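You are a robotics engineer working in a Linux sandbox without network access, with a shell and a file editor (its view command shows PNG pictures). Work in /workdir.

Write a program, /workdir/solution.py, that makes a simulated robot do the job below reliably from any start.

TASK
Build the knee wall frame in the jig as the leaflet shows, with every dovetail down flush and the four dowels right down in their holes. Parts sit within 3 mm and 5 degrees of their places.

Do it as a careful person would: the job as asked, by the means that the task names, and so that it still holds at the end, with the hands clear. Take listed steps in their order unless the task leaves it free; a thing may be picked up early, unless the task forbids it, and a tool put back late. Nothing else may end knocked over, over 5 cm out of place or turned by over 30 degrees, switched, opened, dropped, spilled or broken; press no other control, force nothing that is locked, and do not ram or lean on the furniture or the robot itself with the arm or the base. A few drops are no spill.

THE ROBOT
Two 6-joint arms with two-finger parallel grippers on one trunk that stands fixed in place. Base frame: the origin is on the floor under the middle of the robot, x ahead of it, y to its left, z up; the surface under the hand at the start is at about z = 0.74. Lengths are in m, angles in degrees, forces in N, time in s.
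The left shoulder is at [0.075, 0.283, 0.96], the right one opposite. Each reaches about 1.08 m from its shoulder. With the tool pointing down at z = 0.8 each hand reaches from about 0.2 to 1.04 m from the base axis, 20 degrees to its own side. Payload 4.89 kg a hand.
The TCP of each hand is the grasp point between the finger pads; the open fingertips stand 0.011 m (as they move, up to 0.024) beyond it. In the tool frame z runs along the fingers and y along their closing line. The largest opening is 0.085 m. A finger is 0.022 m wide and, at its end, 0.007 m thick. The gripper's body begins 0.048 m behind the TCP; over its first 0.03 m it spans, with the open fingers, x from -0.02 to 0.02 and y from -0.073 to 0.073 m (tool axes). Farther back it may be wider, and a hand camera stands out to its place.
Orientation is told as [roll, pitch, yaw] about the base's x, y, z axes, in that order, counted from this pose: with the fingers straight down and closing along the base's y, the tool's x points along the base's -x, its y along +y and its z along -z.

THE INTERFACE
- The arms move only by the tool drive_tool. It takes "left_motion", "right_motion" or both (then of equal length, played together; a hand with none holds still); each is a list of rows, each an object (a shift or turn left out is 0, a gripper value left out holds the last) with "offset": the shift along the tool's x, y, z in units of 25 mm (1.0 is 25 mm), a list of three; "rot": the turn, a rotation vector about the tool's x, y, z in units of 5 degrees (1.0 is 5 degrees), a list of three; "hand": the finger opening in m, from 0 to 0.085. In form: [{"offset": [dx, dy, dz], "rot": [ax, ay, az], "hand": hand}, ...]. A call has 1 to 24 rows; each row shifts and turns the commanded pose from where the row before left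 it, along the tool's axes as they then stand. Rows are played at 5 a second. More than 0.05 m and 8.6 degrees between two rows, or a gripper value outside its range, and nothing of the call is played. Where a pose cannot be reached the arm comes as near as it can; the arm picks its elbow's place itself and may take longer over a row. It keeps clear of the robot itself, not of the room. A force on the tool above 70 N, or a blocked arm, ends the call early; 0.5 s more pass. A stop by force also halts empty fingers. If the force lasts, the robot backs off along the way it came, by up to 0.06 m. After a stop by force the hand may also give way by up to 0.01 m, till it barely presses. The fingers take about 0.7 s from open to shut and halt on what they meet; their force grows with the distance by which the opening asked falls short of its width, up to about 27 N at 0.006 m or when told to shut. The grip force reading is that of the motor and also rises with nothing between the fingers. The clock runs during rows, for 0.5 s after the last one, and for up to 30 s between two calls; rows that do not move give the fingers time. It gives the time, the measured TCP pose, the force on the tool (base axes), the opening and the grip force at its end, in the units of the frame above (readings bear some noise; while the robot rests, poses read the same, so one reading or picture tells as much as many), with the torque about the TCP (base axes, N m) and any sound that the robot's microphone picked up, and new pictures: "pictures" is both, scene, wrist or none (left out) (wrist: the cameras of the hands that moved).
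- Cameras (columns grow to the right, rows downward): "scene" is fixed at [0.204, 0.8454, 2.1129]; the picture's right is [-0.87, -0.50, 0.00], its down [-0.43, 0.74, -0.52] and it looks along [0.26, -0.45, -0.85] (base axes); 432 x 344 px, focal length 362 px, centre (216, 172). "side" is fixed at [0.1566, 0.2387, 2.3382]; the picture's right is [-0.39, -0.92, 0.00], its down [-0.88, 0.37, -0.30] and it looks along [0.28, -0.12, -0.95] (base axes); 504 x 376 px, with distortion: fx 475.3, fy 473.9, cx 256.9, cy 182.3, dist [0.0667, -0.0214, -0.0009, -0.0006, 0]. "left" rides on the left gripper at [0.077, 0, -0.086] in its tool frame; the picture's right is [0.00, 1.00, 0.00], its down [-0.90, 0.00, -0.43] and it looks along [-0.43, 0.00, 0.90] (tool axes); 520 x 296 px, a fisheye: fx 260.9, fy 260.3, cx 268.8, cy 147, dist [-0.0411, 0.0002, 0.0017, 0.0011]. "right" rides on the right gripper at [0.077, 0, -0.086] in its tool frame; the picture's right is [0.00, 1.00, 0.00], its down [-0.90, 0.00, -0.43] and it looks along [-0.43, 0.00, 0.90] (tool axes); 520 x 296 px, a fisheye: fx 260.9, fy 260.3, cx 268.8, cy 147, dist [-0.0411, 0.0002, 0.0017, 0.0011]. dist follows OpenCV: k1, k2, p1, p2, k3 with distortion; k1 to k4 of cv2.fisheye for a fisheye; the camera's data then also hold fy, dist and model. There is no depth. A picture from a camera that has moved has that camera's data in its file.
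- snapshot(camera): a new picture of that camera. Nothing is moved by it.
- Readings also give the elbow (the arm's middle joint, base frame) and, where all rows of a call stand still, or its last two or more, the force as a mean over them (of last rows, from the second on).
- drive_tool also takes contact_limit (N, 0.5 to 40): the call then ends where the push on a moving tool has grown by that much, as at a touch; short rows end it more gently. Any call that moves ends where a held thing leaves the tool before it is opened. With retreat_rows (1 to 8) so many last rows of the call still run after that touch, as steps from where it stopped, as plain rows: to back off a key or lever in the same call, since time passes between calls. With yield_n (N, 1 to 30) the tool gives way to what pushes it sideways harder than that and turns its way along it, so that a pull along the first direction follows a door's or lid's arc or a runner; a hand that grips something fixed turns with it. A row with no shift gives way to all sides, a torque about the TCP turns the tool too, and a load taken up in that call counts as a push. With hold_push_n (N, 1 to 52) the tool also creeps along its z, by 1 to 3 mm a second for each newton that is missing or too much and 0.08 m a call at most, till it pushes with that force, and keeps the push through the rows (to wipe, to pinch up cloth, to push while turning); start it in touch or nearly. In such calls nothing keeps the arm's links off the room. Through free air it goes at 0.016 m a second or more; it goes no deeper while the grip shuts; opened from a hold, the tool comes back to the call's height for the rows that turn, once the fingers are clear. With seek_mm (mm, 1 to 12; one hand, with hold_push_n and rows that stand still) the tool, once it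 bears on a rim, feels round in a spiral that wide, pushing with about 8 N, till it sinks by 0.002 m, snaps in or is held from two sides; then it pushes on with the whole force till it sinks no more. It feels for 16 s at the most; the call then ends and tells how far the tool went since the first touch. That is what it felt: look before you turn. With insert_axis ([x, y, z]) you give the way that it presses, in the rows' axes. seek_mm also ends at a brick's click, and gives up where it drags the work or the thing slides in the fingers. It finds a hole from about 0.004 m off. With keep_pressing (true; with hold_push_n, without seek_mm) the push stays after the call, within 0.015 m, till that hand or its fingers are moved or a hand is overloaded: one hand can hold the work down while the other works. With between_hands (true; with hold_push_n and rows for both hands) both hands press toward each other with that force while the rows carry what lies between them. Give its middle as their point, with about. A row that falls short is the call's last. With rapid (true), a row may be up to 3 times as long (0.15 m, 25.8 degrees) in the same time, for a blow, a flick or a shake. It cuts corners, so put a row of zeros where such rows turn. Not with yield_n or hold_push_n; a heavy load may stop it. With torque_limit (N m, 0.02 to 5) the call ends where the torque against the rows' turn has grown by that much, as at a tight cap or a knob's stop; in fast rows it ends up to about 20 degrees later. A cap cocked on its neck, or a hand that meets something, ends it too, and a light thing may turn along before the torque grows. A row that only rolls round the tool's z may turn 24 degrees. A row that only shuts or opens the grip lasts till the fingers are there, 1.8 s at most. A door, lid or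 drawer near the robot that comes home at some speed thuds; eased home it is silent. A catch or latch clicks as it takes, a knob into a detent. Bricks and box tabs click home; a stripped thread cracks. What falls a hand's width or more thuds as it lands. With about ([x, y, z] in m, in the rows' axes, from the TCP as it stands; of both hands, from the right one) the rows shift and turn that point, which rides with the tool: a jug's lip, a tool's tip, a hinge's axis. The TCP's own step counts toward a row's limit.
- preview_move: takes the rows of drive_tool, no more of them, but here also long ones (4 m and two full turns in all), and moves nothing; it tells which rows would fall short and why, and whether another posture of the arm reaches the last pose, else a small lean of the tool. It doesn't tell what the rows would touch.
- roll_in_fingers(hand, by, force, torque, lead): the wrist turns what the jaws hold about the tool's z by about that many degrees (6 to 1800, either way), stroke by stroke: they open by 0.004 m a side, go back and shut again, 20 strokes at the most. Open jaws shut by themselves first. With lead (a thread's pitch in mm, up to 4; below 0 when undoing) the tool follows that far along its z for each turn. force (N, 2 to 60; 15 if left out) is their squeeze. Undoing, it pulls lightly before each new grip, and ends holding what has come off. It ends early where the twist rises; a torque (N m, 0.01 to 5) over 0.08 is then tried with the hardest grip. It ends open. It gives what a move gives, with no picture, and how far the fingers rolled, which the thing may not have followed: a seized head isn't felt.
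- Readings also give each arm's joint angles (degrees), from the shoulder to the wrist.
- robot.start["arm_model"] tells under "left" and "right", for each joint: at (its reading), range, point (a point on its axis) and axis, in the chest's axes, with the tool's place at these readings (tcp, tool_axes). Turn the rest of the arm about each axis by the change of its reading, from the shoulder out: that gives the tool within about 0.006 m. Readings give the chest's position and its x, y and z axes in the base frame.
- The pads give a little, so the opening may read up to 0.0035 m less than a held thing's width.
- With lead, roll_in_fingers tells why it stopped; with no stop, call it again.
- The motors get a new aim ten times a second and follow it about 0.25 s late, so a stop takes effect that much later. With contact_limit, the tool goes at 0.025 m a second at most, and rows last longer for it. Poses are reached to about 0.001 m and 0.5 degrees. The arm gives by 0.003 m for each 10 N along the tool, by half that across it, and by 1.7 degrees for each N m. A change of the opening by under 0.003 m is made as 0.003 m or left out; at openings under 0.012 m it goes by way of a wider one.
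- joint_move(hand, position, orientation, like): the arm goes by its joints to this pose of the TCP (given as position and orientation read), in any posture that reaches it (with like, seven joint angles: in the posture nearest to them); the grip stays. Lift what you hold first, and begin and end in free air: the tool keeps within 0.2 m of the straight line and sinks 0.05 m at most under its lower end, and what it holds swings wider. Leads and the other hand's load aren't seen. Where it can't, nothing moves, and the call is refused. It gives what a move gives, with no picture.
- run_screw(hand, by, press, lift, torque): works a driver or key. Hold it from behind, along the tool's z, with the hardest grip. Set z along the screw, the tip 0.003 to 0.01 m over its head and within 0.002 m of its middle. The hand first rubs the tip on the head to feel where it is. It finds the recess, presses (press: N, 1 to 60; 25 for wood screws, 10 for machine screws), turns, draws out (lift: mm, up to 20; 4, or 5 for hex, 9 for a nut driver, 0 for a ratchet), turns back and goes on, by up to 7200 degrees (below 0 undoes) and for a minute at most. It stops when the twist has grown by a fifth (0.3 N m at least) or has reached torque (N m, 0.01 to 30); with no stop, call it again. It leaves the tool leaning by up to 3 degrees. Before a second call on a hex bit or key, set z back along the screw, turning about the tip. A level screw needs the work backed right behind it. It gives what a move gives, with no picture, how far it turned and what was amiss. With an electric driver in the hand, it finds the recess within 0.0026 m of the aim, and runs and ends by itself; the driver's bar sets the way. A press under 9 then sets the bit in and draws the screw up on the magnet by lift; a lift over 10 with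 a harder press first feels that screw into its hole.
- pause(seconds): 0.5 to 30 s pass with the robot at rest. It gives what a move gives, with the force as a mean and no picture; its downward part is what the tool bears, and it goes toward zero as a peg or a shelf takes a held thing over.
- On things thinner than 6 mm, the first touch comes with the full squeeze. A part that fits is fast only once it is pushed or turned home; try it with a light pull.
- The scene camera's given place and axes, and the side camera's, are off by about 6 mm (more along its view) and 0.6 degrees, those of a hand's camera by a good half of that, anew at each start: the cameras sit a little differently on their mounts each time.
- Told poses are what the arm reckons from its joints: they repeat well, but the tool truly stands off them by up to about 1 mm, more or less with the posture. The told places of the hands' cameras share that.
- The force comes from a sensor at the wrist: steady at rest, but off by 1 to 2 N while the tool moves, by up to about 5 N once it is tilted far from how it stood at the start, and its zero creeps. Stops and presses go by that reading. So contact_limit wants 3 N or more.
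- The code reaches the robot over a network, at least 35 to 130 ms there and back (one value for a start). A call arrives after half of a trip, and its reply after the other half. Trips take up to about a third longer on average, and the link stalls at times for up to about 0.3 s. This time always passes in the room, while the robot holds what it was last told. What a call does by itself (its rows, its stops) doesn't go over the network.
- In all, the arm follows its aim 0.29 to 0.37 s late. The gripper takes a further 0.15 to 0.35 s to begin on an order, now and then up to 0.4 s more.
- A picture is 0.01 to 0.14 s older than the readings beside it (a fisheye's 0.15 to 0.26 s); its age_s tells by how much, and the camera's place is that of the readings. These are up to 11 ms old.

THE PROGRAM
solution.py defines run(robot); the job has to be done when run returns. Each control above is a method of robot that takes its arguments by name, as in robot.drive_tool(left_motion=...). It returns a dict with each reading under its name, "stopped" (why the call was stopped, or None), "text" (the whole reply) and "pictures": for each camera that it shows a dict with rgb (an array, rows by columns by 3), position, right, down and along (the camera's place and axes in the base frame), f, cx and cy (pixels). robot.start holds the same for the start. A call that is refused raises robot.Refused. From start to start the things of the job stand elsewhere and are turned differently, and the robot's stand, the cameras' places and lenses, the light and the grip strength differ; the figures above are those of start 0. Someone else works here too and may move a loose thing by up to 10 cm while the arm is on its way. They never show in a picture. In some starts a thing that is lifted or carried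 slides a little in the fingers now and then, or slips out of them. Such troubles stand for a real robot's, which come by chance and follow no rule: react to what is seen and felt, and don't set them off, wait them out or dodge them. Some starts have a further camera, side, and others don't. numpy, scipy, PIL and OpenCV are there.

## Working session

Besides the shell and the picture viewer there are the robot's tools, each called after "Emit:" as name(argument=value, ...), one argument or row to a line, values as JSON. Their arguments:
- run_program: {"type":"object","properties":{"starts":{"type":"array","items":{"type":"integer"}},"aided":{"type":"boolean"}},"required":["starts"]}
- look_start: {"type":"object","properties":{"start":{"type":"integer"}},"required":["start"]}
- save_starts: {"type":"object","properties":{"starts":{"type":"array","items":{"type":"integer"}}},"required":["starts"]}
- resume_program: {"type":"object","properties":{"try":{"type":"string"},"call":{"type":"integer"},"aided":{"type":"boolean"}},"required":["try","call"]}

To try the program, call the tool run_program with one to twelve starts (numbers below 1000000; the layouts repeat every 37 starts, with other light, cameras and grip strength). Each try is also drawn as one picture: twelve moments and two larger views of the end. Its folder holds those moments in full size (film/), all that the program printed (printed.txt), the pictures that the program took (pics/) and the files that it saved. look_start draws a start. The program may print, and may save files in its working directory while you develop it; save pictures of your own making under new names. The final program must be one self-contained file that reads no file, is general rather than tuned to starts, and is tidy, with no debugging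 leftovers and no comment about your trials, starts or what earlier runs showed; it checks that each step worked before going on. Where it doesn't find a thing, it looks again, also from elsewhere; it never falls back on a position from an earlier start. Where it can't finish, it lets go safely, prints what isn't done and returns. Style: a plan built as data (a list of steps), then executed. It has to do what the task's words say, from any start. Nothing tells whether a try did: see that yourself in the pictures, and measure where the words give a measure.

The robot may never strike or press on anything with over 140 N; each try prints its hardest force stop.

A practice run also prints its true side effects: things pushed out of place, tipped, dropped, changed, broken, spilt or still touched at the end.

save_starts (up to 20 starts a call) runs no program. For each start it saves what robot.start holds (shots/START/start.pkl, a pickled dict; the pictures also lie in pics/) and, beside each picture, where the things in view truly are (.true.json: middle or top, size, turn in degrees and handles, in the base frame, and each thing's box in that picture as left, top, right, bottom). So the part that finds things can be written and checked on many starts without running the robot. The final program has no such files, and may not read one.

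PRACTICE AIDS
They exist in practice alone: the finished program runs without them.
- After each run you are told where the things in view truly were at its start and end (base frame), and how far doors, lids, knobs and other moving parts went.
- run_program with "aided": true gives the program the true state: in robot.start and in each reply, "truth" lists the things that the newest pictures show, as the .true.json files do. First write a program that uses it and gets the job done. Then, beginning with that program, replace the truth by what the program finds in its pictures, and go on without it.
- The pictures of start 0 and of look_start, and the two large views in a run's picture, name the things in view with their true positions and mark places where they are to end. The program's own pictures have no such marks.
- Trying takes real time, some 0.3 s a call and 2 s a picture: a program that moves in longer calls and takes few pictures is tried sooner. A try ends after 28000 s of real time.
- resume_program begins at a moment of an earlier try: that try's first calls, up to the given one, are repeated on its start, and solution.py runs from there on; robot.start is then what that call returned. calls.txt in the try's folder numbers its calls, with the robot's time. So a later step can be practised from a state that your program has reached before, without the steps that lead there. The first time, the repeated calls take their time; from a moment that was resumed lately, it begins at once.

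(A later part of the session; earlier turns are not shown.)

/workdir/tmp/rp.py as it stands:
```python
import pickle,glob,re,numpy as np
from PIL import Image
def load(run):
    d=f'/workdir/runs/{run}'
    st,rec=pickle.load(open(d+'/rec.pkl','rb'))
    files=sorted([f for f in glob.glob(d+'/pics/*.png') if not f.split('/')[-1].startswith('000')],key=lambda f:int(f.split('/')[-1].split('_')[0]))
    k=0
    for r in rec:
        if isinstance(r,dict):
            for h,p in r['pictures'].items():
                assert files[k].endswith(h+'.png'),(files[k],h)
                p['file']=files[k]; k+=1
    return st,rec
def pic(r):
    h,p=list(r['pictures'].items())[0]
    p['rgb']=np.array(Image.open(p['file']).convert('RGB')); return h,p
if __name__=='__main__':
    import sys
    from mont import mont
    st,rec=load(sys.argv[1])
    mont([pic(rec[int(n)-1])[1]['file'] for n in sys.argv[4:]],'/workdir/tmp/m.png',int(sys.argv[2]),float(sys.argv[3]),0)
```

```bash
cd /workdir/tmp; python3 rp.py 021_start113 2 1.6 134 138 142 159 213 290; cat v1.py | head -40
```

```text
import sys; sys.path.insert(0,'/workdir/tmp')
exec(open('/workdir/tmp/dv.py').read())
def overlay(v,things,S=3,crop=None):
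    im=cv2.resize(v.rgb,None,fx=S,fy=S,interpolation=cv2.INTER_CUBIC)
    for t,c in zip(things,[(255,0,0),(0,255,0),(0,0,255),(255,0,255)]*5):
        rel=inverse(v.pose)@t.pose; e=t.shape.edges(inverse(rel)[:3,3])
        for p in v.project(apply(rel,e.points)):
            cv2.circle(im,(int((p[0]+0.5)*S),int((p[1]+0.5)*S)),1,c,-1)
    if crop: im=im[crop[1]*S:crop[3]*S,crop[0]*S:crop[2]*S]
    return im
def P(s):
    a=np.array(re.findall(r'-?\d+\.?\d*',s),float); return pose(*a[:3]/1e3,*a[3:6])
def save(ims,cols=2,f='/workdir/tmp/m.png'):
    while len(ims)%cols: ims.append(ims[0]*0)
    Image.fromarray(np.vstack([np.hstack(ims[i:i+cols]) for i in range(0,len(ims),cols)])).save(f)
```

View /workdir/tmp/m.png

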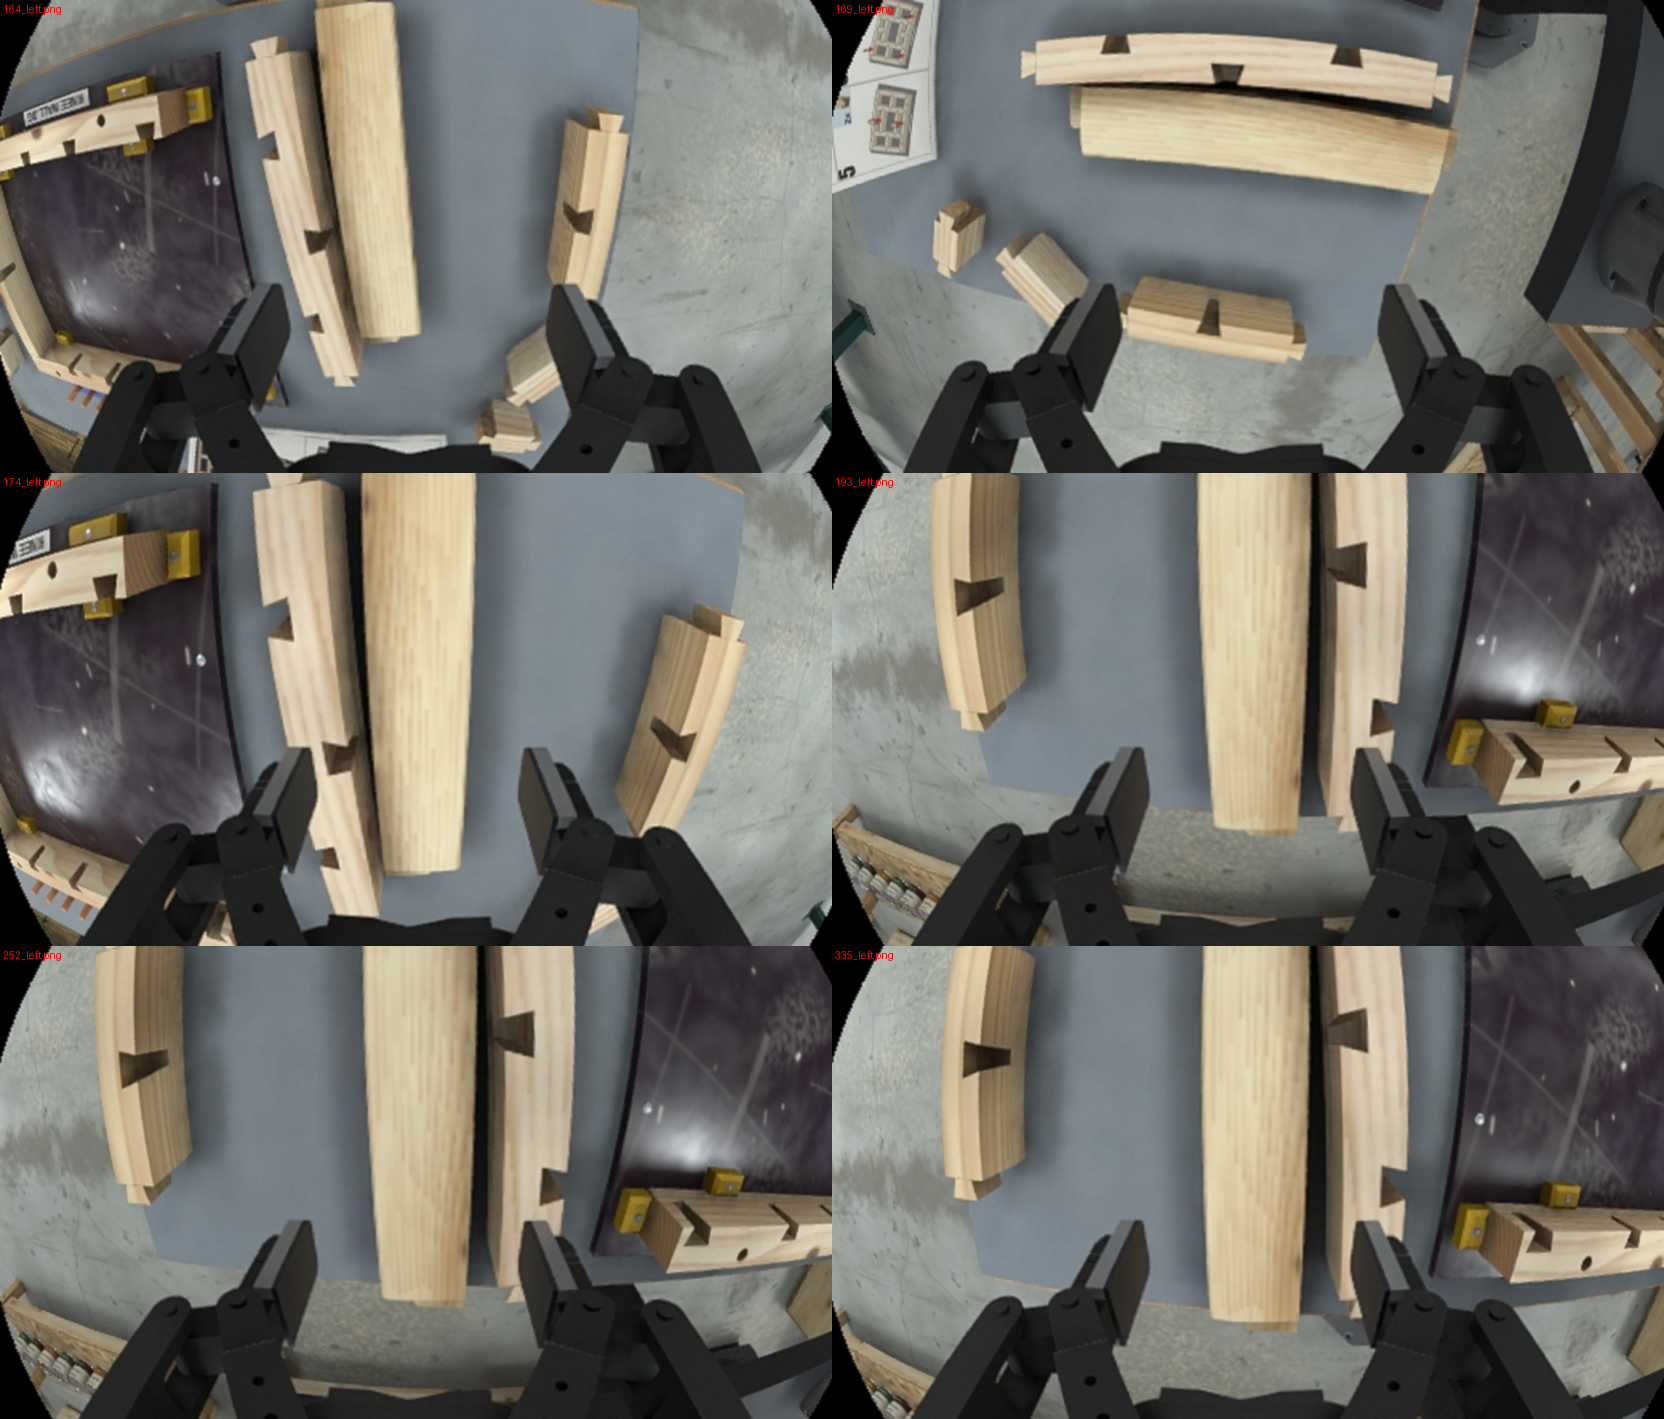

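```bash
cd /workdir; export OMP_NUM_THREADS=1; (timeout 500 python3 tmp/t3.py 0 0 2 > tmp/o0.txt &  timeout 500 python3 tmp/t3.py 1 1 2 > tmp/o1.txt; wait); cat tmp/o0.txt tmp/o1.txt | grep -oE '[a-z ]{4}:[lr] c[0-9]{3}[^|]*|FAIL|TWIN' ; cat tmp/o0.txt tmp/o1.txt | wc -l; grep -h 'route' runs/01[5-9]_*/log.txt runs/02*/log.txt | awk '{for(i=1;i<NF;i++) if($i=="cost" && $(i+1)>130) print}' | cut -c1-60 | sort | uniq -c | sort -rn | head -40
```

```text
nogg:r c102 l0,50
nogg:r c128 l17,-20
37
      4    route dowel right cost 180 open 0.028 grip [-3.2 0.0 5.2]
      3    route noggi right cost 162 open 0.043 grip [7.7 0.0 9.2][
      2    route noggi right cost 181 open 0.049 grip [-3.6 0.0 -10.
      1    route noggi right cost 160 open 0.043 grip [7.7 0.0 9.2][
      1    route end s/side left cost 185 open 0.068 grip [24.0 0.0 
      1    route end s/side left cost 182 open 0.068 grip [-45.0 0.0
      1    route end s/side left cost 181 open 0.068 grip [-24.0 0.0
      1    route end s/side left cost 175 open 0.068 grip [23.6 0.0 
      1    route end s/side left cost 170 open 0.068 grip [-23.6 0.0
      1    route end s/side left cost 166 open 0.068 grip [-24.0 0.0
      1    route end s/side left cost 165 open 0.068 grip [24.0 0.0 
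      1    route end s/side left cost 162 open 0.068 grip [24.0 0.0 
      1    route end s/side left cost 161 open 0.068 grip [-24.0 0.0
      1    route dowel left cost 156 open 0.028 grip [5.0 0.0 8.0][1
```

```bash
cd /workdir; wc -l src/*.py; cat src/d_job.py
```

```text
   534 src/a_geo.py
   542 src/b_vis.py
   144 src/c_arm.py
   772 src/d_job.py
    71 src/devtail.py
    51 src/harness.py
    28 src/stat.py
  2142 total


# ---------------------------------------------------------------- planning

@dataclass(eq=False)
class Route:
    """How to bring a part to a place. The seat is the carried shape's pose there."""
    cost: float
    arm: Arm
    part: Thing
    hold: Hold
    seat: np.ndarray = None
    grip: np.ndarray = None
    bias: np.ndarray = None
    setbacks: int = 0

    @property
    def shape(self):
        return self.hold.carried or self.part.shape

    @property
    def grasp(self):
        return self.part.pose @ self.hold.tool

    @property
    def held(self):
        """Where the part is now."""
        return self.arm.tool @ self.grip

    @property
    def tip(self):
        """How the part has turned in the fingers, as a rotation vector."""
        return twist_between(self.hold.grip, self.grip)[3:]

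    def tool_for(self, matrix):
        return matrix @ inverse(self.grip)


def awkwardness(tool):
    """Least when the hand's camera is on the robot's side."""
    return abs(wrap(heading(tool) + 180)) / 40


class Bench:
    """What is known to be on the table, and the ways to move it."""

    def __init__(self, arms):
        self.arms, self.jig, self.leaflet, self.bounds = arms, None, None, None
        self.loose, self.placed, self.tried = [], [], Counter()

    def things(self, without=None):
        return [self.jig, self.leaflet] + self.placed + [part for part in self.loose if part is not without]

    def seat(self, step):
        rise = DOWEL_LENGTH - HOLE_DEPTH if step.shape is DOWEL else 0
        return self.jig.pose @ pose(step.x, step.y, rise, yaw=step.yaw)

    def lift(self, route, matrix):
        """How far the part has to rise from this pose to pass over all the others."""
        tops = [footprint(other)[:, 2].max() for other in self.loose if other is not route.part]
        clearance = 0.04 if route.shape.kind is DOWEL else 0.022
        return max(tops + [FRAME_TOP]) + clearance - apply(matrix, bulk(route.shape))[:, 2].min()

    def clears_leaflet(self, tool, points):
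        return not self.leaflet or Obstacles([self.leaflet]).distances(apply(tool, points)).min() > 0.013

    def has_room(self, tool, hold, obstacles):
        """Whether the hand can come to this pose along its fingers and shut there."""
        return (all(obstacles.room(backed_off(tool, back), hold.points) > hold.margin for back in (0, 0.02, 0.05))
                and self.clears_leaflet(tool, PALM_POINTS))

    @staticmethod
    def lifted(arm, grasp, lift):
        """Straight above the grasp, or as little nearer to the robot as its reach demands."""
        inward = unit((arm.pivots[0] - grasp[:3, 3]) * (1, 1, 0))
        goals = [pose(*inward * nearer) @ raised(grasp, lift) for nearer in (0, 0.015, 0.03)]
        return next((goal for goal in goals if arm.reaches(goal)), goals[-1])

    def takes(self, part, holds):
        """Yields the ways in which an arm can take the part up, the plainest first."""
        obstacles, routes = Obstacles(self.things(without=part)), []
        for arm, hold in product(self.arms, holds):
            grasp = part.pose @ hold.tool
            stretch = arm.stretch(grasp)
            if stretch < FULL_STRETCH:
                routes.append(Route(hold.cost + self.tried[arm, hold] + 20 * stretch + awkwardness(grasp), arm, part, hold))
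        for route in sorted(routes, key=lambda route: route.cost):
            arm, grasp = route.arm, route.grasp
            if self.has_room(grasp, route.hold, obstacles) and arm.reaches(grasp, backed_off(grasp, LOOK_BACK)):
                lift = self.lift(route, grasp @ route.hold.grip)
                if arm.reaches(raised(grasp, 0.02), self.lifted(arm, grasp, lift)):
                    yield route

    def ending_at(self, route, seats):
        """The route with the handiest of these seats that its arm can set the part in, or None."""
        obstacles, tool_in_part = Obstacles(self.things(without=route.part)), inverse(route.hold.grip)
        for seat in sorted(seats, key=lambda seat: awkwardness(seat @ tool_in_part)):
            tool = seat @ tool_in_part
            above = raised(tool, self.lift(route, seat))
            if (self.has_room(tool, route.hold, obstacles) and self.can_pass(route.arm, above)
                    and route.arm.reaches(tool, backed_off(tool, LOOK_BACK))):
                haul = np.linalg.norm(seat[:2, 3] - route.part.pose[:2, 3])
                swing = abs(wrap(heading(tool) - heading(route.grasp)))
                return Route(route.cost + 20 * haul + swing / 30, route.arm, route.part, route.hold, seat)
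        return None

    def way_round(self, route, start):
        """Poses for a dowel that lead round the frame, since it could not be got out of the cells.

        The last is just outside the frame, next to the seat.
        """
        def side(point):
            return 0 if point[0] > 0 and abs(point[1]) < 0.27 else np.sign(point[1])

        above = inverse(self.jig.pose) @ raised(route.seat, self.lift(route, route.seat))
        start, end = apply(inverse(self.jig.pose), start), above[:3, 3]
        places = [(0.25, 0.29 * side(point)) for point in (start, end) if side(point) and side(start) != side(end)]
        places.append((end[0], side(end) * max(abs(end[1]), 0.29)) if side(end) else (max(end[0], 0.25), end[1]))
        return [self.jig.pose @ compose(above[:3, :3], (x, y, end[2])) for x, y in places]

    def can_pass(self, arm, tool):
        return self.clears_leaflet(tool, hand_points(DOWEL.width)) and arm.reaches(tool)

    def route(self, part, step):
        """The best way to set this part, or None."""
        holds = part.shape.holds
        if part.shape is LYING_DOWEL:
            holds = part.shape.slanted_holds if level_under(part) else []
        seats = [self.seat(step) @ pose(yaw=turn) for turn in step.shape.symmetries]
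        routes = filter(None, (self.ending_at(route, seats) for route in islice(self.takes(part, holds), 150)))
        first = None
        for route in routes:
            first = first or route
            way = self.way_round(route, part.pose[:3, 3]) if step.shape is DOWEL else []
            if all(self.can_pass(route.arm, matrix @ inverse(route.hold.grip)) for matrix in way):
                return route
        return first and replace(first, cost=first.cost + 50)

    def on_table(self, points):
        return np.all((points[:, :2] > self.bounds[0]) & (points[:, :2] < self.bounds[1]))

    def has_floor(self, part):
        """Whether the part lies flat, with free floor beside it to roll it over on and take it again."""
        shape, level = part.shape, level_under(part)
        if level is None:
            return False
        near = -shape.width / 2 - (shape.height if isinstance(shape, Toppled) else 0)
        floor = box_points((-shape.length / 2, near, -shape.height), (shape.length / 2, shape.width / 2, -shape.height), 0.015)
        around, under = apply(part.pose, floor), apply(part.pose, floor * (0.6, 1, 1))
        if not self.on_table(around):
            return False
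        if level == BOARD and Obstacles([self.jig]).distances(under - (0, 0, 0.006)).max() > 0:
            return False
        return Obstacles(self.things(without=part), 0.024).distances(around + (0, 0, 0.006)).min() > 0

    def rolling(self, part):
        """A way to roll a toppled timber over where it lies, or None."""
        if not (isinstance(part.shape, Toppled) and self.has_floor(part)):
            return None
        obstacles = Obstacles(self.things(without=part), 0.008)
        for route in self.takes(part, part.shape.fingertip_holds):
            tools = rolled(route.grasp, part)[::4]
            tools += [backed_off(tools[-1], 0.07), raised(backed_off(tools[-1], 0.07), 0.1)]
            points = hand_points(part.shape.width)
            if all(obstacles.room(tool, points) > 0.0005 for tool in tools) and route.arm.reaches(*tools):
                return route
        return None

    def supposing(self, part, matrix):
        """The bench and the part as they would be with the part at another pose."""
        bench, moved = copy(self), replace(part, pose=matrix)
        bench.loose = [moved if other is part else other for other in self.loose]
        return bench, moved

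    def free_places(self, part, wish):
        """Yields the bench and the part as they would be with the part at a free place, the nearest first."""
        places = box_points((0.4, self.bounds[0][1]), (0.8, self.bounds[1][1]), 0.025)
        places = sorted(places, key=lambda place: np.linalg.norm(place - wish[:2, 3]))
        levels = (TABLE, BOARD) if isinstance(part.shape, Toppled) else (TABLE,)
        for (x, y), level, yaw in product(places, levels, range(0, 360, 15)):
            bench, moved = self.supposing(part, pose(x, y, level + part.shape.height, yaw=yaw))
            if bench.has_floor(moved):
                yield bench, moved

    def way_aside(self, part, step, hemmed=None):
        """A route to a free place, at which the part can be set upright or be taken to its seat."""
        toppled, takes = isinstance(part.shape, Toppled), list(islice(self.takes(part, part.shape.holds), 12))
        for bench, moved in self.free_places(part, part.pose) if takes else []:
            if hemmed and gap_between(moved, hemmed) < 0.08:
                continue
            route = next(filter(None, (self.ending_at(take, [moved.pose]) for take in takes)), None)
            if route and (bench.rolling(moved) if toppled else bench.route(moved, step)):
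                return route
        return None

    def in_the_way(self, part):
        """The fewest loose timbers that have to go for the part to be taken."""
        bench = copy(self)
        neighbours = [other for other in self.loose if other is not part and other.shape.kind is not DOWEL]
        neighbours = [other for other in neighbours if gap_between(part, other) < 0.08]
        for count in range(3):
            for group in combinations(neighbours, count):
                bench.loose = [other for other in self.loose if other not in group]
                if any(bench.takes(part, part.shape.holds)):
                    return group
        return ()

    def resting_place(self, route):
        """A free place for the held part, with as much of its tipping undone as the hand can manage."""
        hold, as_held = route.hold, replace(route, hold=replace(route.hold, grip=route.grip))
        for share in (0, 0.3, 0.6, 1):
            for _, moved in islice(self.free_places(route.part, route.held), 400):
                seat = moved.pose @ hold.tool @ hold.grip @ twisted(np.r_[0, 0, 0, share * route.tip])
                seat = raised(seat, level_under(moved) - apply(seat, bulk(route.shape))[:, 2].min())
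                if self.ending_at(as_held, [seat]):
                    return seat
        raise Setback(f"there is no place to set the {route.shape.name} down")

    def way_out(self, part):
        """A route on which a hemmed-in part is dragged or pushed to where there is room to take it."""
        def is_clear(route, move):
            stages = [part.pose @ twisted(np.multiply(move, share / 8)) for share in range(8, 0, -1)]
            points, tools = np.vstack([apply(stage, body) for stage in stages]), np.array(stages) @ route.hold.tool
            return (self.on_table(points) and obstacles.distances(points).min() > 0
                    and all(self.has_room(tool, route.hold, obstacles) for tool in tools) and route.arm.reaches(tools[0]))

        @cache
        def frees(move, holds):
            bench, moved = self.supposing(part, part.pose @ twisted(np.array(move)))
            return any(bench.takes(moved, holds))

        shape, obstacles, body = part.shape, Obstacles(self.things(without=part)), bulk(part.shape, 0.004)
        roomy = tuple(hold for hold in shape.holds if hold.cost < 60)
        routes = [route for holds in (shape.end_holds, shape.pushes) for route in islice(self.takes(part, holds), 16)]
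        pushes = [route for route in routes if not route.hold.span]
        for holds, route in [*product([roomy], routes), *product([tuple(shape.end_holds)], pushes)]:
            for move in slides(part, route.hold):
                if is_clear(route, move) and frees(move, holds):
                    return replace(route, seat=part.pose @ twisted(np.array(move)))
        return None


def gap_between(part, other):
    return Obstacles([other]).distances(apply(part.pose, bulk(part.shape))).min()


def slides(part, hold):
    """Moves of a part as twists in its own frame: about lengthwise, a timber's with the end at the hand swung aside."""
    end, length = np.sign(hold.tool[0, 3]), part.shape.length
    if part.shape is LYING_DOWEL:
        ways = product((0, 0.03, 0.06, 0.12, 0.25, 0.45), (0.025, 0.05, 0.08, 0.12, 0.16, 0.2, 0.25), (1, -1))
        return [(-end * push, side * drift * push, 0, 0, 0, 0) for drift, push, side in ways]
    if hold.span:
        ways = [(pull, side * swing) for pull in (0, 0.04, 0.08, 0.16) for swing in (0.03, 0.055, 0) for side in (1, -1)]
    else:
        ways = [(-push, side * 0.35 * push) for push in (0.04, 0.07, 0.11) for side in (1, -1, 0)]
    return [(end * pull, end * swing / 2, 0, 0, 0, np.degrees(swing / length)) for pull, swing in ways if pull or swing]


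def rolled(tool, part):
    """The tool's poses as it rolls the part over its lower edge on the -y side."""
    edge = part.pose @ pose(0, -part.shape.width / 2, -part.shape.height)
    return [edge @ pose(roll=angle) @ inverse(edge) @ tool for angle in np.linspace(0, ROLL_ANGLE, 13)]


def centred(grip):
    """The pads centre a held thing and square it up; it keeps its shift along them and its tilt."""
    across = grip[:3, np.abs(grip[1, :3]).argmax()]
    turn = np.degrees(np.cross(across, (0, np.sign(across[1]), 0)))
    return compose(twisted(np.r_[0, 0, 0, turn])[:3, :3] @ grip[:3, :3], grip[:3, 3] * (1, 0, 1))


def is_seated(shape, matrix, seat):
    """Neither end can lie below its place, so a tilt counts only as far as the middle stands proud."""
    ends = np.array([(k * shape.length / 2, 0, 0) for k in (1, -1)])
    error = apply(matrix, ends) - apply(seat, ends)
    return np.abs(error[:, :2]).max() < 0.004 and min(np.abs(error[:, 2]).max(), abs(error[:, 2].sum())) < 0.003


# ---------------------------------------------------------------- the job

class Builder:
    def __init__(self, robot, plan):
        reply = dict(robot.start)
        self.arms = [Arm(robot, name, reply) for name in ("right", "left")]
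        self.bench, self.todo, self.carrying = Bench(self.arms), list(plan), None
        self.leads, self.searches = [], 0

    # Getting about

    def travel(self, arm, goal, opening=None):
        """Goes straight to the goal, or by way of places nearer to the robot if the leaflet or the reach demands."""
< truncated lines 302-451 >
... if touched and np.linalg.norm((arm.tool - route.grasp)[:3, 3]) > 0.002:
            self.lose(part, part.pose[:3, 3])
            raise Setback(f"the fingers met something on the way to the {part.shape.name}")

    def grasp(self, route):
        self.reach_for(route)
        route.arm.set_fingers(0)
        self.carrying = route
        route.grip, route.bias = centred(inverse(route.arm.tool) @ route.grasp @ route.hold.grip), np.eye(4)
        self.check_hold()

    def gauge(self):
        """Measures the grip on a timber that still stands flat, which shows up the bias of such a measurement."""
        route, view = self.carrying, self.carrying.arm.look()
        seen = self.measure_grip(view, route.shape.solid)
        if not seen or np.linalg.norm(route.tip) > 10:
            self.release()
            raise Setback(f"the {route.shape.name} is not in the fingers as it should be")
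        if level_under(route.part) and level_under(seen) and abs(route.held[2, 1]) < 0.03:
            route.grip = centred(inverse(view.tool) @ levelled([view], seen, held=True).pose)
        route.bias = inverse(seen.pose) @ route.held

    def lose(self, part, site):
        self.bench.loose.remove(part)
        self.leads.append(site)

    def holds_part(self):
        return abs(self.carrying.arm.reading("finger_gap") - self.carrying.hold.span) < 0.004

    def check_hold(self):
        if not self.holds_part():
            raise Setback(f"the {self.carrying.shape.name} is not in the fingers")

    def measure_grip(self, view, shape):
        """Finds how the part sits in the fingers; returns it as it is seen, or None if it cannot be made out."""
        route = self.carrying
        self.check_hold()
        held = find_held(view, shape, route.grip @ inverse(route.bias))
        if held:
            route.grip = centred(inverse(view.tool) @ held.pose @ route.bias)
        return held

    def lift(self):
        route = self.carrying
        start, lift = route.arm.tool, self.bench.lift(route, route.held)
        if lift > 0.005:
            route.arm.move(raised(start, min(lift, 0.03)), stride=0.01)
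            self.check_hold()
            route.arm.move(self.bench.lifted(route.arm, start, lift), stride=0.02)
        self.check_hold()

    def carry(self):
        """Takes the part to above its seat; a dowel stops just short of the frame."""
        route, arm = self.carrying, self.carrying.arm
        self.lift()
        way = self.bench.way_round(route, route.held[:3, 3]) if route.shape.kind is DOWEL else []
        way = [tool for tool in map(route.tool_for, way) if self.bench.can_pass(arm, tool)]
        for tool in way or [route.tool_for(raised(route.seat, self.bench.lift(route, route.seat)))]:
            self.travel(arm, tool)
        self.check_hold()

    def lower(self, clear, has_caught=lambda: False):
        """Lowers the part from this far above its seat until it goes no further; a brush in passing does not count."""
        route, arm = self.carrying, self.carrying.arm
        arm.settle(route.tool_for(raised(route.seat, min(clear + 0.009, self.bench.lift(route, route.seat)))))
        goal = route.tool_for(raised(route.seat, -route.shape.sink))
        for _ in range(5):
            before = arm.tool[2, 3]
            touched = arm.feel(goal, force=route.shape.push)
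            self.check_hold()
            if has_caught() or not touched or not goal[2, 3] + 0.006 < arm.tool[2, 3] < before - 0.001:
                return

    def fit_timber(self):
        """Lowers the timber into the frame. An end that catches tips it, and the next try aims off from there."""
        def has_caught():
            if not self.measure_grip(route.arm.look(), route.shape):
                raise Setback(f"the {route.shape.name} cannot be made out over its place")
            return abs(route.held[2, 0]) > 0.045

        route = self.carrying
        if not self.measure_grip(route.arm.look(), route.shape.solid) or np.linalg.norm(route.tip) > MOST_TIP:
            raise Setback(f"the {route.shape.name} has shifted too far in the fingers")
        self.lower(0.025 if route.shape is PLATE else HEIGHT, has_caught)
        if not is_seated(route.shape, route.held, route.seat):
            route.seat = route.seat @ pose(-0.0012 * np.sign(route.held[2, 0]))
            raise Setback(f"the {route.shape.name} did not go right down")

    def fit_dowel(self):
        route, view = self.carrying, self.carrying.arm.look()
        self.measure_grip(view, DOWEL)
        if np.linalg.norm(route.tip) > MOST_TIP:
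            raise Setback("the dowel has shifted too far in the fingers")
        route.seat = find_hole(view, route.seat)
        self.lower(HOLE_DEPTH)
        if route.held[2, 3] - route.seat[2, 3] > HOLE_DEPTH - 0.015:
            raise Setback("the dowel did not go into its hole")

    def release(self):
        """Lets go and draws back. The part then counts as astray until it has been seen."""
        route, self.carrying = self.carrying, None
        self.lose(route.part, route.held[:3, 3])
        route.arm.set_fingers(route.hold.opening)
        route.arm.move(backed_off(route.arm.tool, 0.04), backed_off(route.arm.tool, LOOK_BACK), stride=0.02)

    def set_down(self):
        self.carry()
        self.lower(HEIGHT)
        self.release()

    def put_away(self):
        self.carrying.seat = self.bench.resting_place(self.carrying)
        self.set_down()

    # Setting things right

    def roll_over(self, route):
        """Rolls a toppled timber over its edge, past the point of balance, and eases it down."""
        arm, shape = route.arm, route.shape
        self.grasp(route)
        tools = rolled(arm.tool, route.part)
        arm.move(*(raised(tool, 0.002) for tool in tools), stride=0.01)
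        arm.feel(raised(tools[-1], -0.002), force=4, stride=0.0005)
        self.carrying = None
        self.lose(route.part, arm.tool[:3, 3])
        arm.set_fingers(shape.width + 0.004)
        arm.move(backed_off(arm.tool, 0.07), stride=0.004)
        arm.move(raised(arm.tool, 0.1))

    def slide(self, route):
        """Drags or pushes a part along the surface that it lies on."""
        arm, part = route.arm, route.part
        move = inverse(part.pose) @ route.seat
        self.reach_for(route)
        self.lose(part, route.seat[:3, 3])
        if route.hold.span:
            arm.set_fingers(0)
        start = raised(arm.tool, 0.002 * bool(route.hold.span))
        arm.feel(start, part.pose @ move @ inverse(part.pose) @ start, force=15, stride=0.005)
        arm.set_fingers(route.hold.opening)
        arm.move(backed_off(arm.tool, 0.06), stride=0.01)

    def move_aside(self, route):
        self.grasp(route)
        self.set_down()

    def step_for(self, part):
        return next(step for step in self.todo if step.shape is part.shape.kind)

    def remedy(self, part):
        """An action and its route for one move toward having the part upright and free, or None."""
        bench = self.bench
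        if route := bench.rolling(part):
            return self.roll_over, route
        if route := bench.way_aside(part, self.step_for(part)):
            return self.move_aside, route
        for neighbour in bench.in_the_way(part):
            if route := bench.way_aside(neighbour, self.step_for(neighbour), hemmed=part):
                return self.move_aside, route
        if not isinstance(part.shape, Dowel) and (route := bench.way_out(part)):
            return self.slide, route
        return None

    def sort_out(self, part):
        remedy = self.remedy(part)
        if not remedy:
            self.lose(part, part.pose[:3, 3])
            raise Setback(f"there is no way to take the {part.shape.name} from where it lies")
        action, route = remedy
        action(route)

    def choose(self, step, parts):
        """The route for this step, such that the part's twin can still be set as well."""
        twins = [other for other in self.todo if other is not step and other.shape is step.shape]
        routes = [route for route in (self.bench.route(part, step) for part in parts) if route]
        if len(routes) == 2 and len(twins) == 1:
            for route in routes:
                rest = self.bench.route(parts[route.part is parts[0]], twins[0])
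                route.cost += rest.cost if rest else 1000
        return min(routes, key=lambda route: route.cost, default=None)

    def prepare(self, step):
        """Deals with what has fallen or shifted, and returns the step's route; None if its part is in already."""
        bench, seats = self.bench, [self.bench.seat(step) @ pose(yaw=turn) for turn in step.shape.symmetries]
        if step.shape is DOWEL and self.leads and self.dowel_is_home(self.arm_for(seats[0][:3, 3]), seats[0]):
            return None
        for _ in range(ATTEMPTS):
            self.track_down(step)
            parts = [part for part in bench.loose if part.shape.kind is step.shape]
            if not parts:
                raise Setback(f"no {step.shape.name} is to be seen")
            for part, seat in product(parts, seats):
                if part.shape is step.shape and is_seated(part.shape, part.pose, seat):
                    bench.loose.remove(part)
                    return None
            stray = max(filter(is_astray, bench.loose), key=lambda part: part.pose[2, 3], default=None)
            if stray and stray.shape is not step.shape:
                self.sort_out(stray)
            elif route := self.choose(step, [stray] if stray else parts):
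                return route
            else:
                self.sort_out(stray or parts[0])
        raise Setback(f"the {step.shape.name} cannot be got ready")

    # The steps

    def dowel_rise(self, arm, seat):
        """How far the dowel in this hole stands proud of its place; None if none is seen there."""
        tools = self.stations(arm, seat[:3, 3], seat[2, 3] + 0.09, sorted(range(-120, 121, 30), key=abs))
        nearest = min(tools, key=lambda tool: round(np.linalg.norm((tool @ pose(-0.04) - seat)[:2, 3]), 2))
        views, dowel = [self.look_from(arm, nearest)], Thing(SET_DOWEL, seat, (0.001, 0.001, 0.004) + (1e-5,) * 3)
        scan(views, dowel, [raised(seat, rise) for rise in np.arange(-0.002, HOLE_DEPTH, 0.001)], 0.0012)
        fit(views, [dowel], (3, 2, 2))
        return dowel.pose[2, 3] - seat[2, 3] if min(dowel.support) > 0.5 else None

    def press_down(self, arm, top):
        """Presses on the top of a set dowel with the shut fingertips, and tells how far down they got."""
        tools = [backed_off(compose((top @ hold.tool)[:3, :3], top[:3, 3]), fingertip_reach(0)) for hold in DOWEL.holds]
        tools = [tool for tool in tools if self.bench.can_pass(arm, raised(tool, 0.05)) and self.bench.can_pass(arm, tool)]
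        tool = min(tools, key=lambda tool: awkwardness(tool) + 300 * tool[2, 2])
        self.travel(arm, raised(tool, 0.05), 0)
        arm.settle(raised(tool, 0.01))
        arm.feel(raised(tool, -HOLE_DEPTH), force=18)
        sunk = tool[2, 3] - arm.tool[2, 3]
        arm.move(raised(arm.tool, 0.05))
        return sunk

    def dowel_is_home(self, arm, seat):
        """Looks whether a dowel is right down in this hole, and presses it home if it stands proud."""
        rise = self.dowel_rise(arm, seat)
        if rise is not None and rise > 0.002:
            rise -= self.press_down(arm, raised(seat, rise))
        return rise is not None and abs(rise) < 0.004

    def confirm(self, route):
        """Checks the part that has just been let go."""
        if route.shape is DOWEL:
            in_place = self.dowel_is_home(route.arm, route.seat)
        else:
            seen = Thing(route.shape, route.seat, (0.001, 0.001, 0.005, 0.3, 1, 0.5))
            fit([route.arm.look()], [seen], (4, 3, 2, 2))
            in_place = seen.support[0] > 0.65 and abs(seen.pose[2, 3] - route.seat[2, 3]) < 0.006
        if not in_place:
            raise Setback(f"the {route.shape.name} is not seen in its place")
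        self.leads.pop()

    def set_part(self, step):
        if not self.carrying:
            route = self.prepare(step)
            if route is None:
                return
            self.grasp(route)
            if step.shape is not DOWEL:
                self.gauge()
        route = self.carrying
        self.carry()
        if step.shape is DOWEL:
            self.fit_dowel()
        else:
            self.fit_timber()
        self.release()
        self.confirm(route)

    def recover(self, step):
        """Notes where a part slipped out; a part still held gets one more try, then a fresh grasp."""
        route = self.carrying
        if not route:
            return
        route.arm.set_fingers(0)
        route.setbacks += 1
        if not self.holds_part():
            self.carrying = None
            self.lose(route.part, route.arm.tool[:3, 3])
            route.arm.set_fingers(route.hold.opening)
        elif route.setbacks > 4:
            self.release()
        elif route.setbacks > 2 or np.linalg.norm(route.tip) > MOST_TIP or not self.is_bound_for(route, step):
            self.put_away()

    def is_bound_for(self, route, step):
        return route.shape is step.shape and np.linalg.norm((route.seat - self.bench.seat(step))[:3, 3]) < 0.006

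    def attempt(self, step):
        self.bench.tried.clear()
        self.searches = 0
        for _ in range(ATTEMPTS):
            if succeeds(self.set_part, step):
                return True
            while self.carrying and not succeeds(self.recover, step):
                pass
            if self.searches > SEARCHES:
                break
        return False

    def build(self):
        if any(succeeds(self.survey) for _ in range(3)):
            while self.todo and self.attempt(self.todo[0]):
                step = self.todo.pop(0)
                self.bench.placed.append(Thing(step.shape, self.bench.seat(step)))
        if self.carrying and not succeeds(self.put_away) and self.carrying:
            succeeds(self.release)
        for arm in self.arms:
            succeeds(self.park, arm)


def succeeds(action, *arguments):
    try:
        action(*arguments)
        return True
    except Setback as setback:
        print(f"Setback: {setback}.")
        return False


def is_astray(part):
    """Whether it is a timber that does not stand upright on the table."""
    return isinstance(part.shape, Bar) and not (isinstance(part.shape, Timber) and level_under(part) == TABLE)


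def camera_at(x, y, z, yaw, tilt):
    """The tool pose that has the hand's camera at this place."""
    return pose(x, y, z, pitch=tilt, yaw=yaw) @ FINGERS_DOWN @ pose(-0.077, 0, 0.086)


def run(robot):
    builder = Builder(robot, build_plan())
    builder.build()
    for step in builder.todo:
        print(f"Not done: {step}.")
    if not builder.todo:
        print("The frame is built and dowelled.")
```

```bash
cd /workdir; sed -n 296,456p src/d_job.py
```

```text
        else:
            arm.rise()
        for limit in (2, 0.85, 0.78, 0.7, 0.62, 0.54):
            goals = [pose(x=limit - tool[0, 3]) @ tool for tool in (arm.tool, goal) if tool[0, 3] > limit] + [goal]
            path = arm.path(goals, 0.04)[1:-1]
            if all(self.bench.clears_leaflet(tool, points) for tool in path) and arm.reaches(*path):
                break
        arm.move(*goals, stride=0.03 if route else 0.04, opening=opening)

    def park(self, arm):
        goal = pose(0.35, 0.62 * arm.side, 1.1) @ FINGERS_DOWN
        if np.linalg.norm(arm.tool[:3, 3] - goal[:3, 3]) > 0.03:
            self.travel(arm, goal)

    def use(self, arm):
        for other in self.arms:
            if other is not arm:
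                self.park(other)
        return arm

    def arm_for(self, site):
        return self.arms[int(site[1] > 0)]

    def look_from(self, arm, tool):
        self.travel(self.use(arm), tool, WIDE_OPEN)
        return arm.look()

    # Finding things

    def sweep(self, arm):
        """Pictures of the jig and of the arm's own side of the table."""
        side, middle = arm.side, 0.05 + 0.45 * arm.side
        stations = [(0.55, 0.05 + 0.1 * side, 1.24, 0, 20), (0.72, middle - 0.16 * side, 1.2, 0, 0),
                    (0.72, middle + 0.1 * side, 1.2, 0, 5), (0.65, middle - 0.05 * side, 1.15, 0, 20),
                    (0.45, middle + 0.18 * side, 1.22, 0, 15), (0.42, middle - 0.1 * side, 1.22, 0, 20),
                    (0.62, middle - 0.05 * side, 1.15, 90 * side, 15)]
        views = [self.look_from(arm, camera_at(*station)) for station in stations]
        arm.camera.grey = table_grey(views)
        return views

    def study_jig(self, arm):
        """Close pictures of the stops from opposite sides, which show up the camera's mounting error."""
        views = []
        for x, yaws in ((-0.181, (90, -90)), (0.181, (-90, 90))):
            x, y, _ = apply(self.bench.jig.pose, (x, 0.19 * arm.side, 0))
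            views += [self.look_from(arm, camera_at(x, y - 0.077 * np.sign(yaw), 1.0, yaw, 5)) for yaw in yaws]
        return views

    def survey(self):
        bench, views = self.bench, []
        bench.jig = None
        for arm in self.arms:
            views += self.sweep(arm)
            bench.jig = bench.jig or find_jig(views)
            if bench.jig:
                views += self.study_jig(arm)
        if not bench.jig:
            raise Setback("the jig is not to be seen")
        fit(views, [bench.jig], (12, 8, 8, 6, 4, 3, 2), calibrate=True)
        grid = Grid((0.72, 0.03), (0.5, 0.87))
        timbers = find_timbers(views, grid, [step.shape for step in self.todo if step.shape is not DOWEL], [])
        fit(views, [bench.jig] + timbers, (4, 3, 2, 2, 2), calibrate=True)
        if min(bench.jig.support) < 0.6:
            raise Setback("the jig does not look as it should")
        bench.loose = timbers + find_racked_dowels(views, grid, timbers)
        bench.leaflet = find_leaflet(views, bench.jig)
        covered = np.vstack([apply(bench.jig.pose, JIG.points), apply(bench.leaflet.pose, 2 * LEAFLET.slope),
                             *map(footprint, bench.loose)])
        bench.bounds = covered[:, :2].min(axis=0), covered[:, :2].max(axis=0)

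    def missing(self):
        return Counter(step.shape for step in self.todo) - Counter(part.shape.kind for part in self.bench.loose)

    def missing_timbers(self):
        return [shape for shape in self.missing().elements() if shape is not DOWEL]

    def stations(self, arm, site, height, yaws):
        """Tool poses round a spot from which the camera looks at it."""
        for yaw in yaws:
            tools = (pose(site[0] - nearer, site[1], height, yaw=yaw) @ pose(-0.04) @ FINGERS_DOWN
                     for nearer in np.arange(0, 0.3, 0.04))
            yield from islice((tool for tool in tools if arm.reaches(tool)
                               and self.bench.clears_leaflet(tool, hand_points(WIDE_OPEN))), 1)

    def inspect(self, site):
        """Looks at a spot from all round for what is missing; returns spots that need a closer look."""
        bench, arm = self.bench, self.arm_for(site)
        turn = 25 * self.searches
        height = 0.96 if set(self.missing()) == {DOWEL} else 1.02
        views = [self.look_from(arm, tool) for tool in self.stations(arm, site, height, range(turn - 150, 151, 50))]
        if len(views) < 2:
            return []
        for part in [part for part in bench.loose if np.linalg.norm(part.pose[:2, 3] - site[:2]) < 0.35]:
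            if not self.still_there(views, part):
                bench.loose.remove(part)
        grid, unknown = Grid(site[:2], (0.3, 0.3)), []
        if self.missing_timbers():
            bench.loose += find_timbers(views, grid, self.missing_timbers(), bench.loose + bench.placed)
        if self.missing_timbers():
            strays, unknown = find_strays(views, grid, self.missing_timbers(), bench.things())
            bench.loose += [levelled(views, stray) for stray in strays]
        if self.missing()[DOWEL]:
            bench.loose += find_racked_dowels(views, grid, bench.loose + bench.placed)
        if self.missing()[DOWEL]:
            dowels = find_fallen_dowels(views, Grid(site[:2], (0.27, 0.27), 0.003), bench.things())
            bench.loose += dowels[:self.missing()[DOWEL]]
        return [spot for spot in unknown if np.linalg.norm((spot - site)[:2]) > 0.06]

    def still_there(self, views, part):
        """Brings the part's pose up to date, unless it is gone. Its edges are weaker among other wood."""
        seen = Thing(part.shape, part.pose, ON_THE_TABLE if abs(part.pose[2, 2]) > 0.999 else NEARLY_KNOWN)
        views = open_views(views, seen, Obstacles(self.bench.things(without=part)))
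        if not views:
            return True
        fit(views, [seen], (8, 6, 4, 3, 2, 2))
        needed = (0.65, 0.65) if level_under(part) == TABLE and part.shape.kind is not DOWEL else (0.45, 0.3)
        if np.any(seen.support < np.array(needed)):
            return False
        part.pose = seen.pose
        return True

    def track_down(self, step):
        """Follows up where things went astray, then the rest of the table if the step's part is missing."""
        leads, self.leads = self.leads, []
        last = leads[-1] if leads else self.bench.jig.pose[:3, 3]
        everywhere = apply(self.bench.jig.pose, list(product((-0.08, 0.22), (-0.52, -0.18, 0.18, 0.52), (0,))))
        everywhere = sorted(everywhere, key=lambda site: np.linalg.norm(site - last))
        for site in leads + everywhere * (self.searches < SEARCHES):
            if self.missing()[step.shape] or (self.missing() and any(site is lead for lead in leads)):
                for spot in self.inspect(site)[:2]:
                    if self.missing()[step.shape]:
                        self.inspect(spot)
        self.searches += bool(self.missing()[step.shape])

    # Handling a part

    def reach_for(self, route):
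        """Brings the fingers to the part, after a last look at it."""
        arm, part, hold = self.use(route.arm), route.part, route.hold
        self.bench.tried[arm, hold] += 20
        self.travel(arm, backed_off(route.grasp, LOOK_BACK), hold.opening)
        if not self.still_there([arm.look()], part):
            self.lose(part, part.pose[:3, 3])
            raise Setback(f"the {part.shape.name} is no longer where it was")
        arm.settle(backed_off(route.grasp, 0.045))
        touched = arm.feel(route.grasp, force=8 if hold.margin > 0 else 15, stride=0.005)
        if touched and np.linalg.norm((arm.tool - route.grasp)[:3, 3]) > 0.002:
            self.lose(part, part.pose[:3, 3])
            raise Setback(f"the fingers met something on the way to the {part.shape.name}")

    def grasp(self, route):
        self.reach_for(route)
        route.arm.set_fingers(0)
        self.carrying = route
        route.grip, route.bias = centred(inverse(route.arm.tool) @ route.grasp @ route.hold.grip), np.eye(4)
        self.check_hold()

    def gauge(self):
        """Measures the grip on a timber that still stands flat, which shows up the bias of such a measurement."""
        route, view = self.carrying, self.carrying.arm.look()
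        seen = self.measure_grip(view, route.shape.solid)
```

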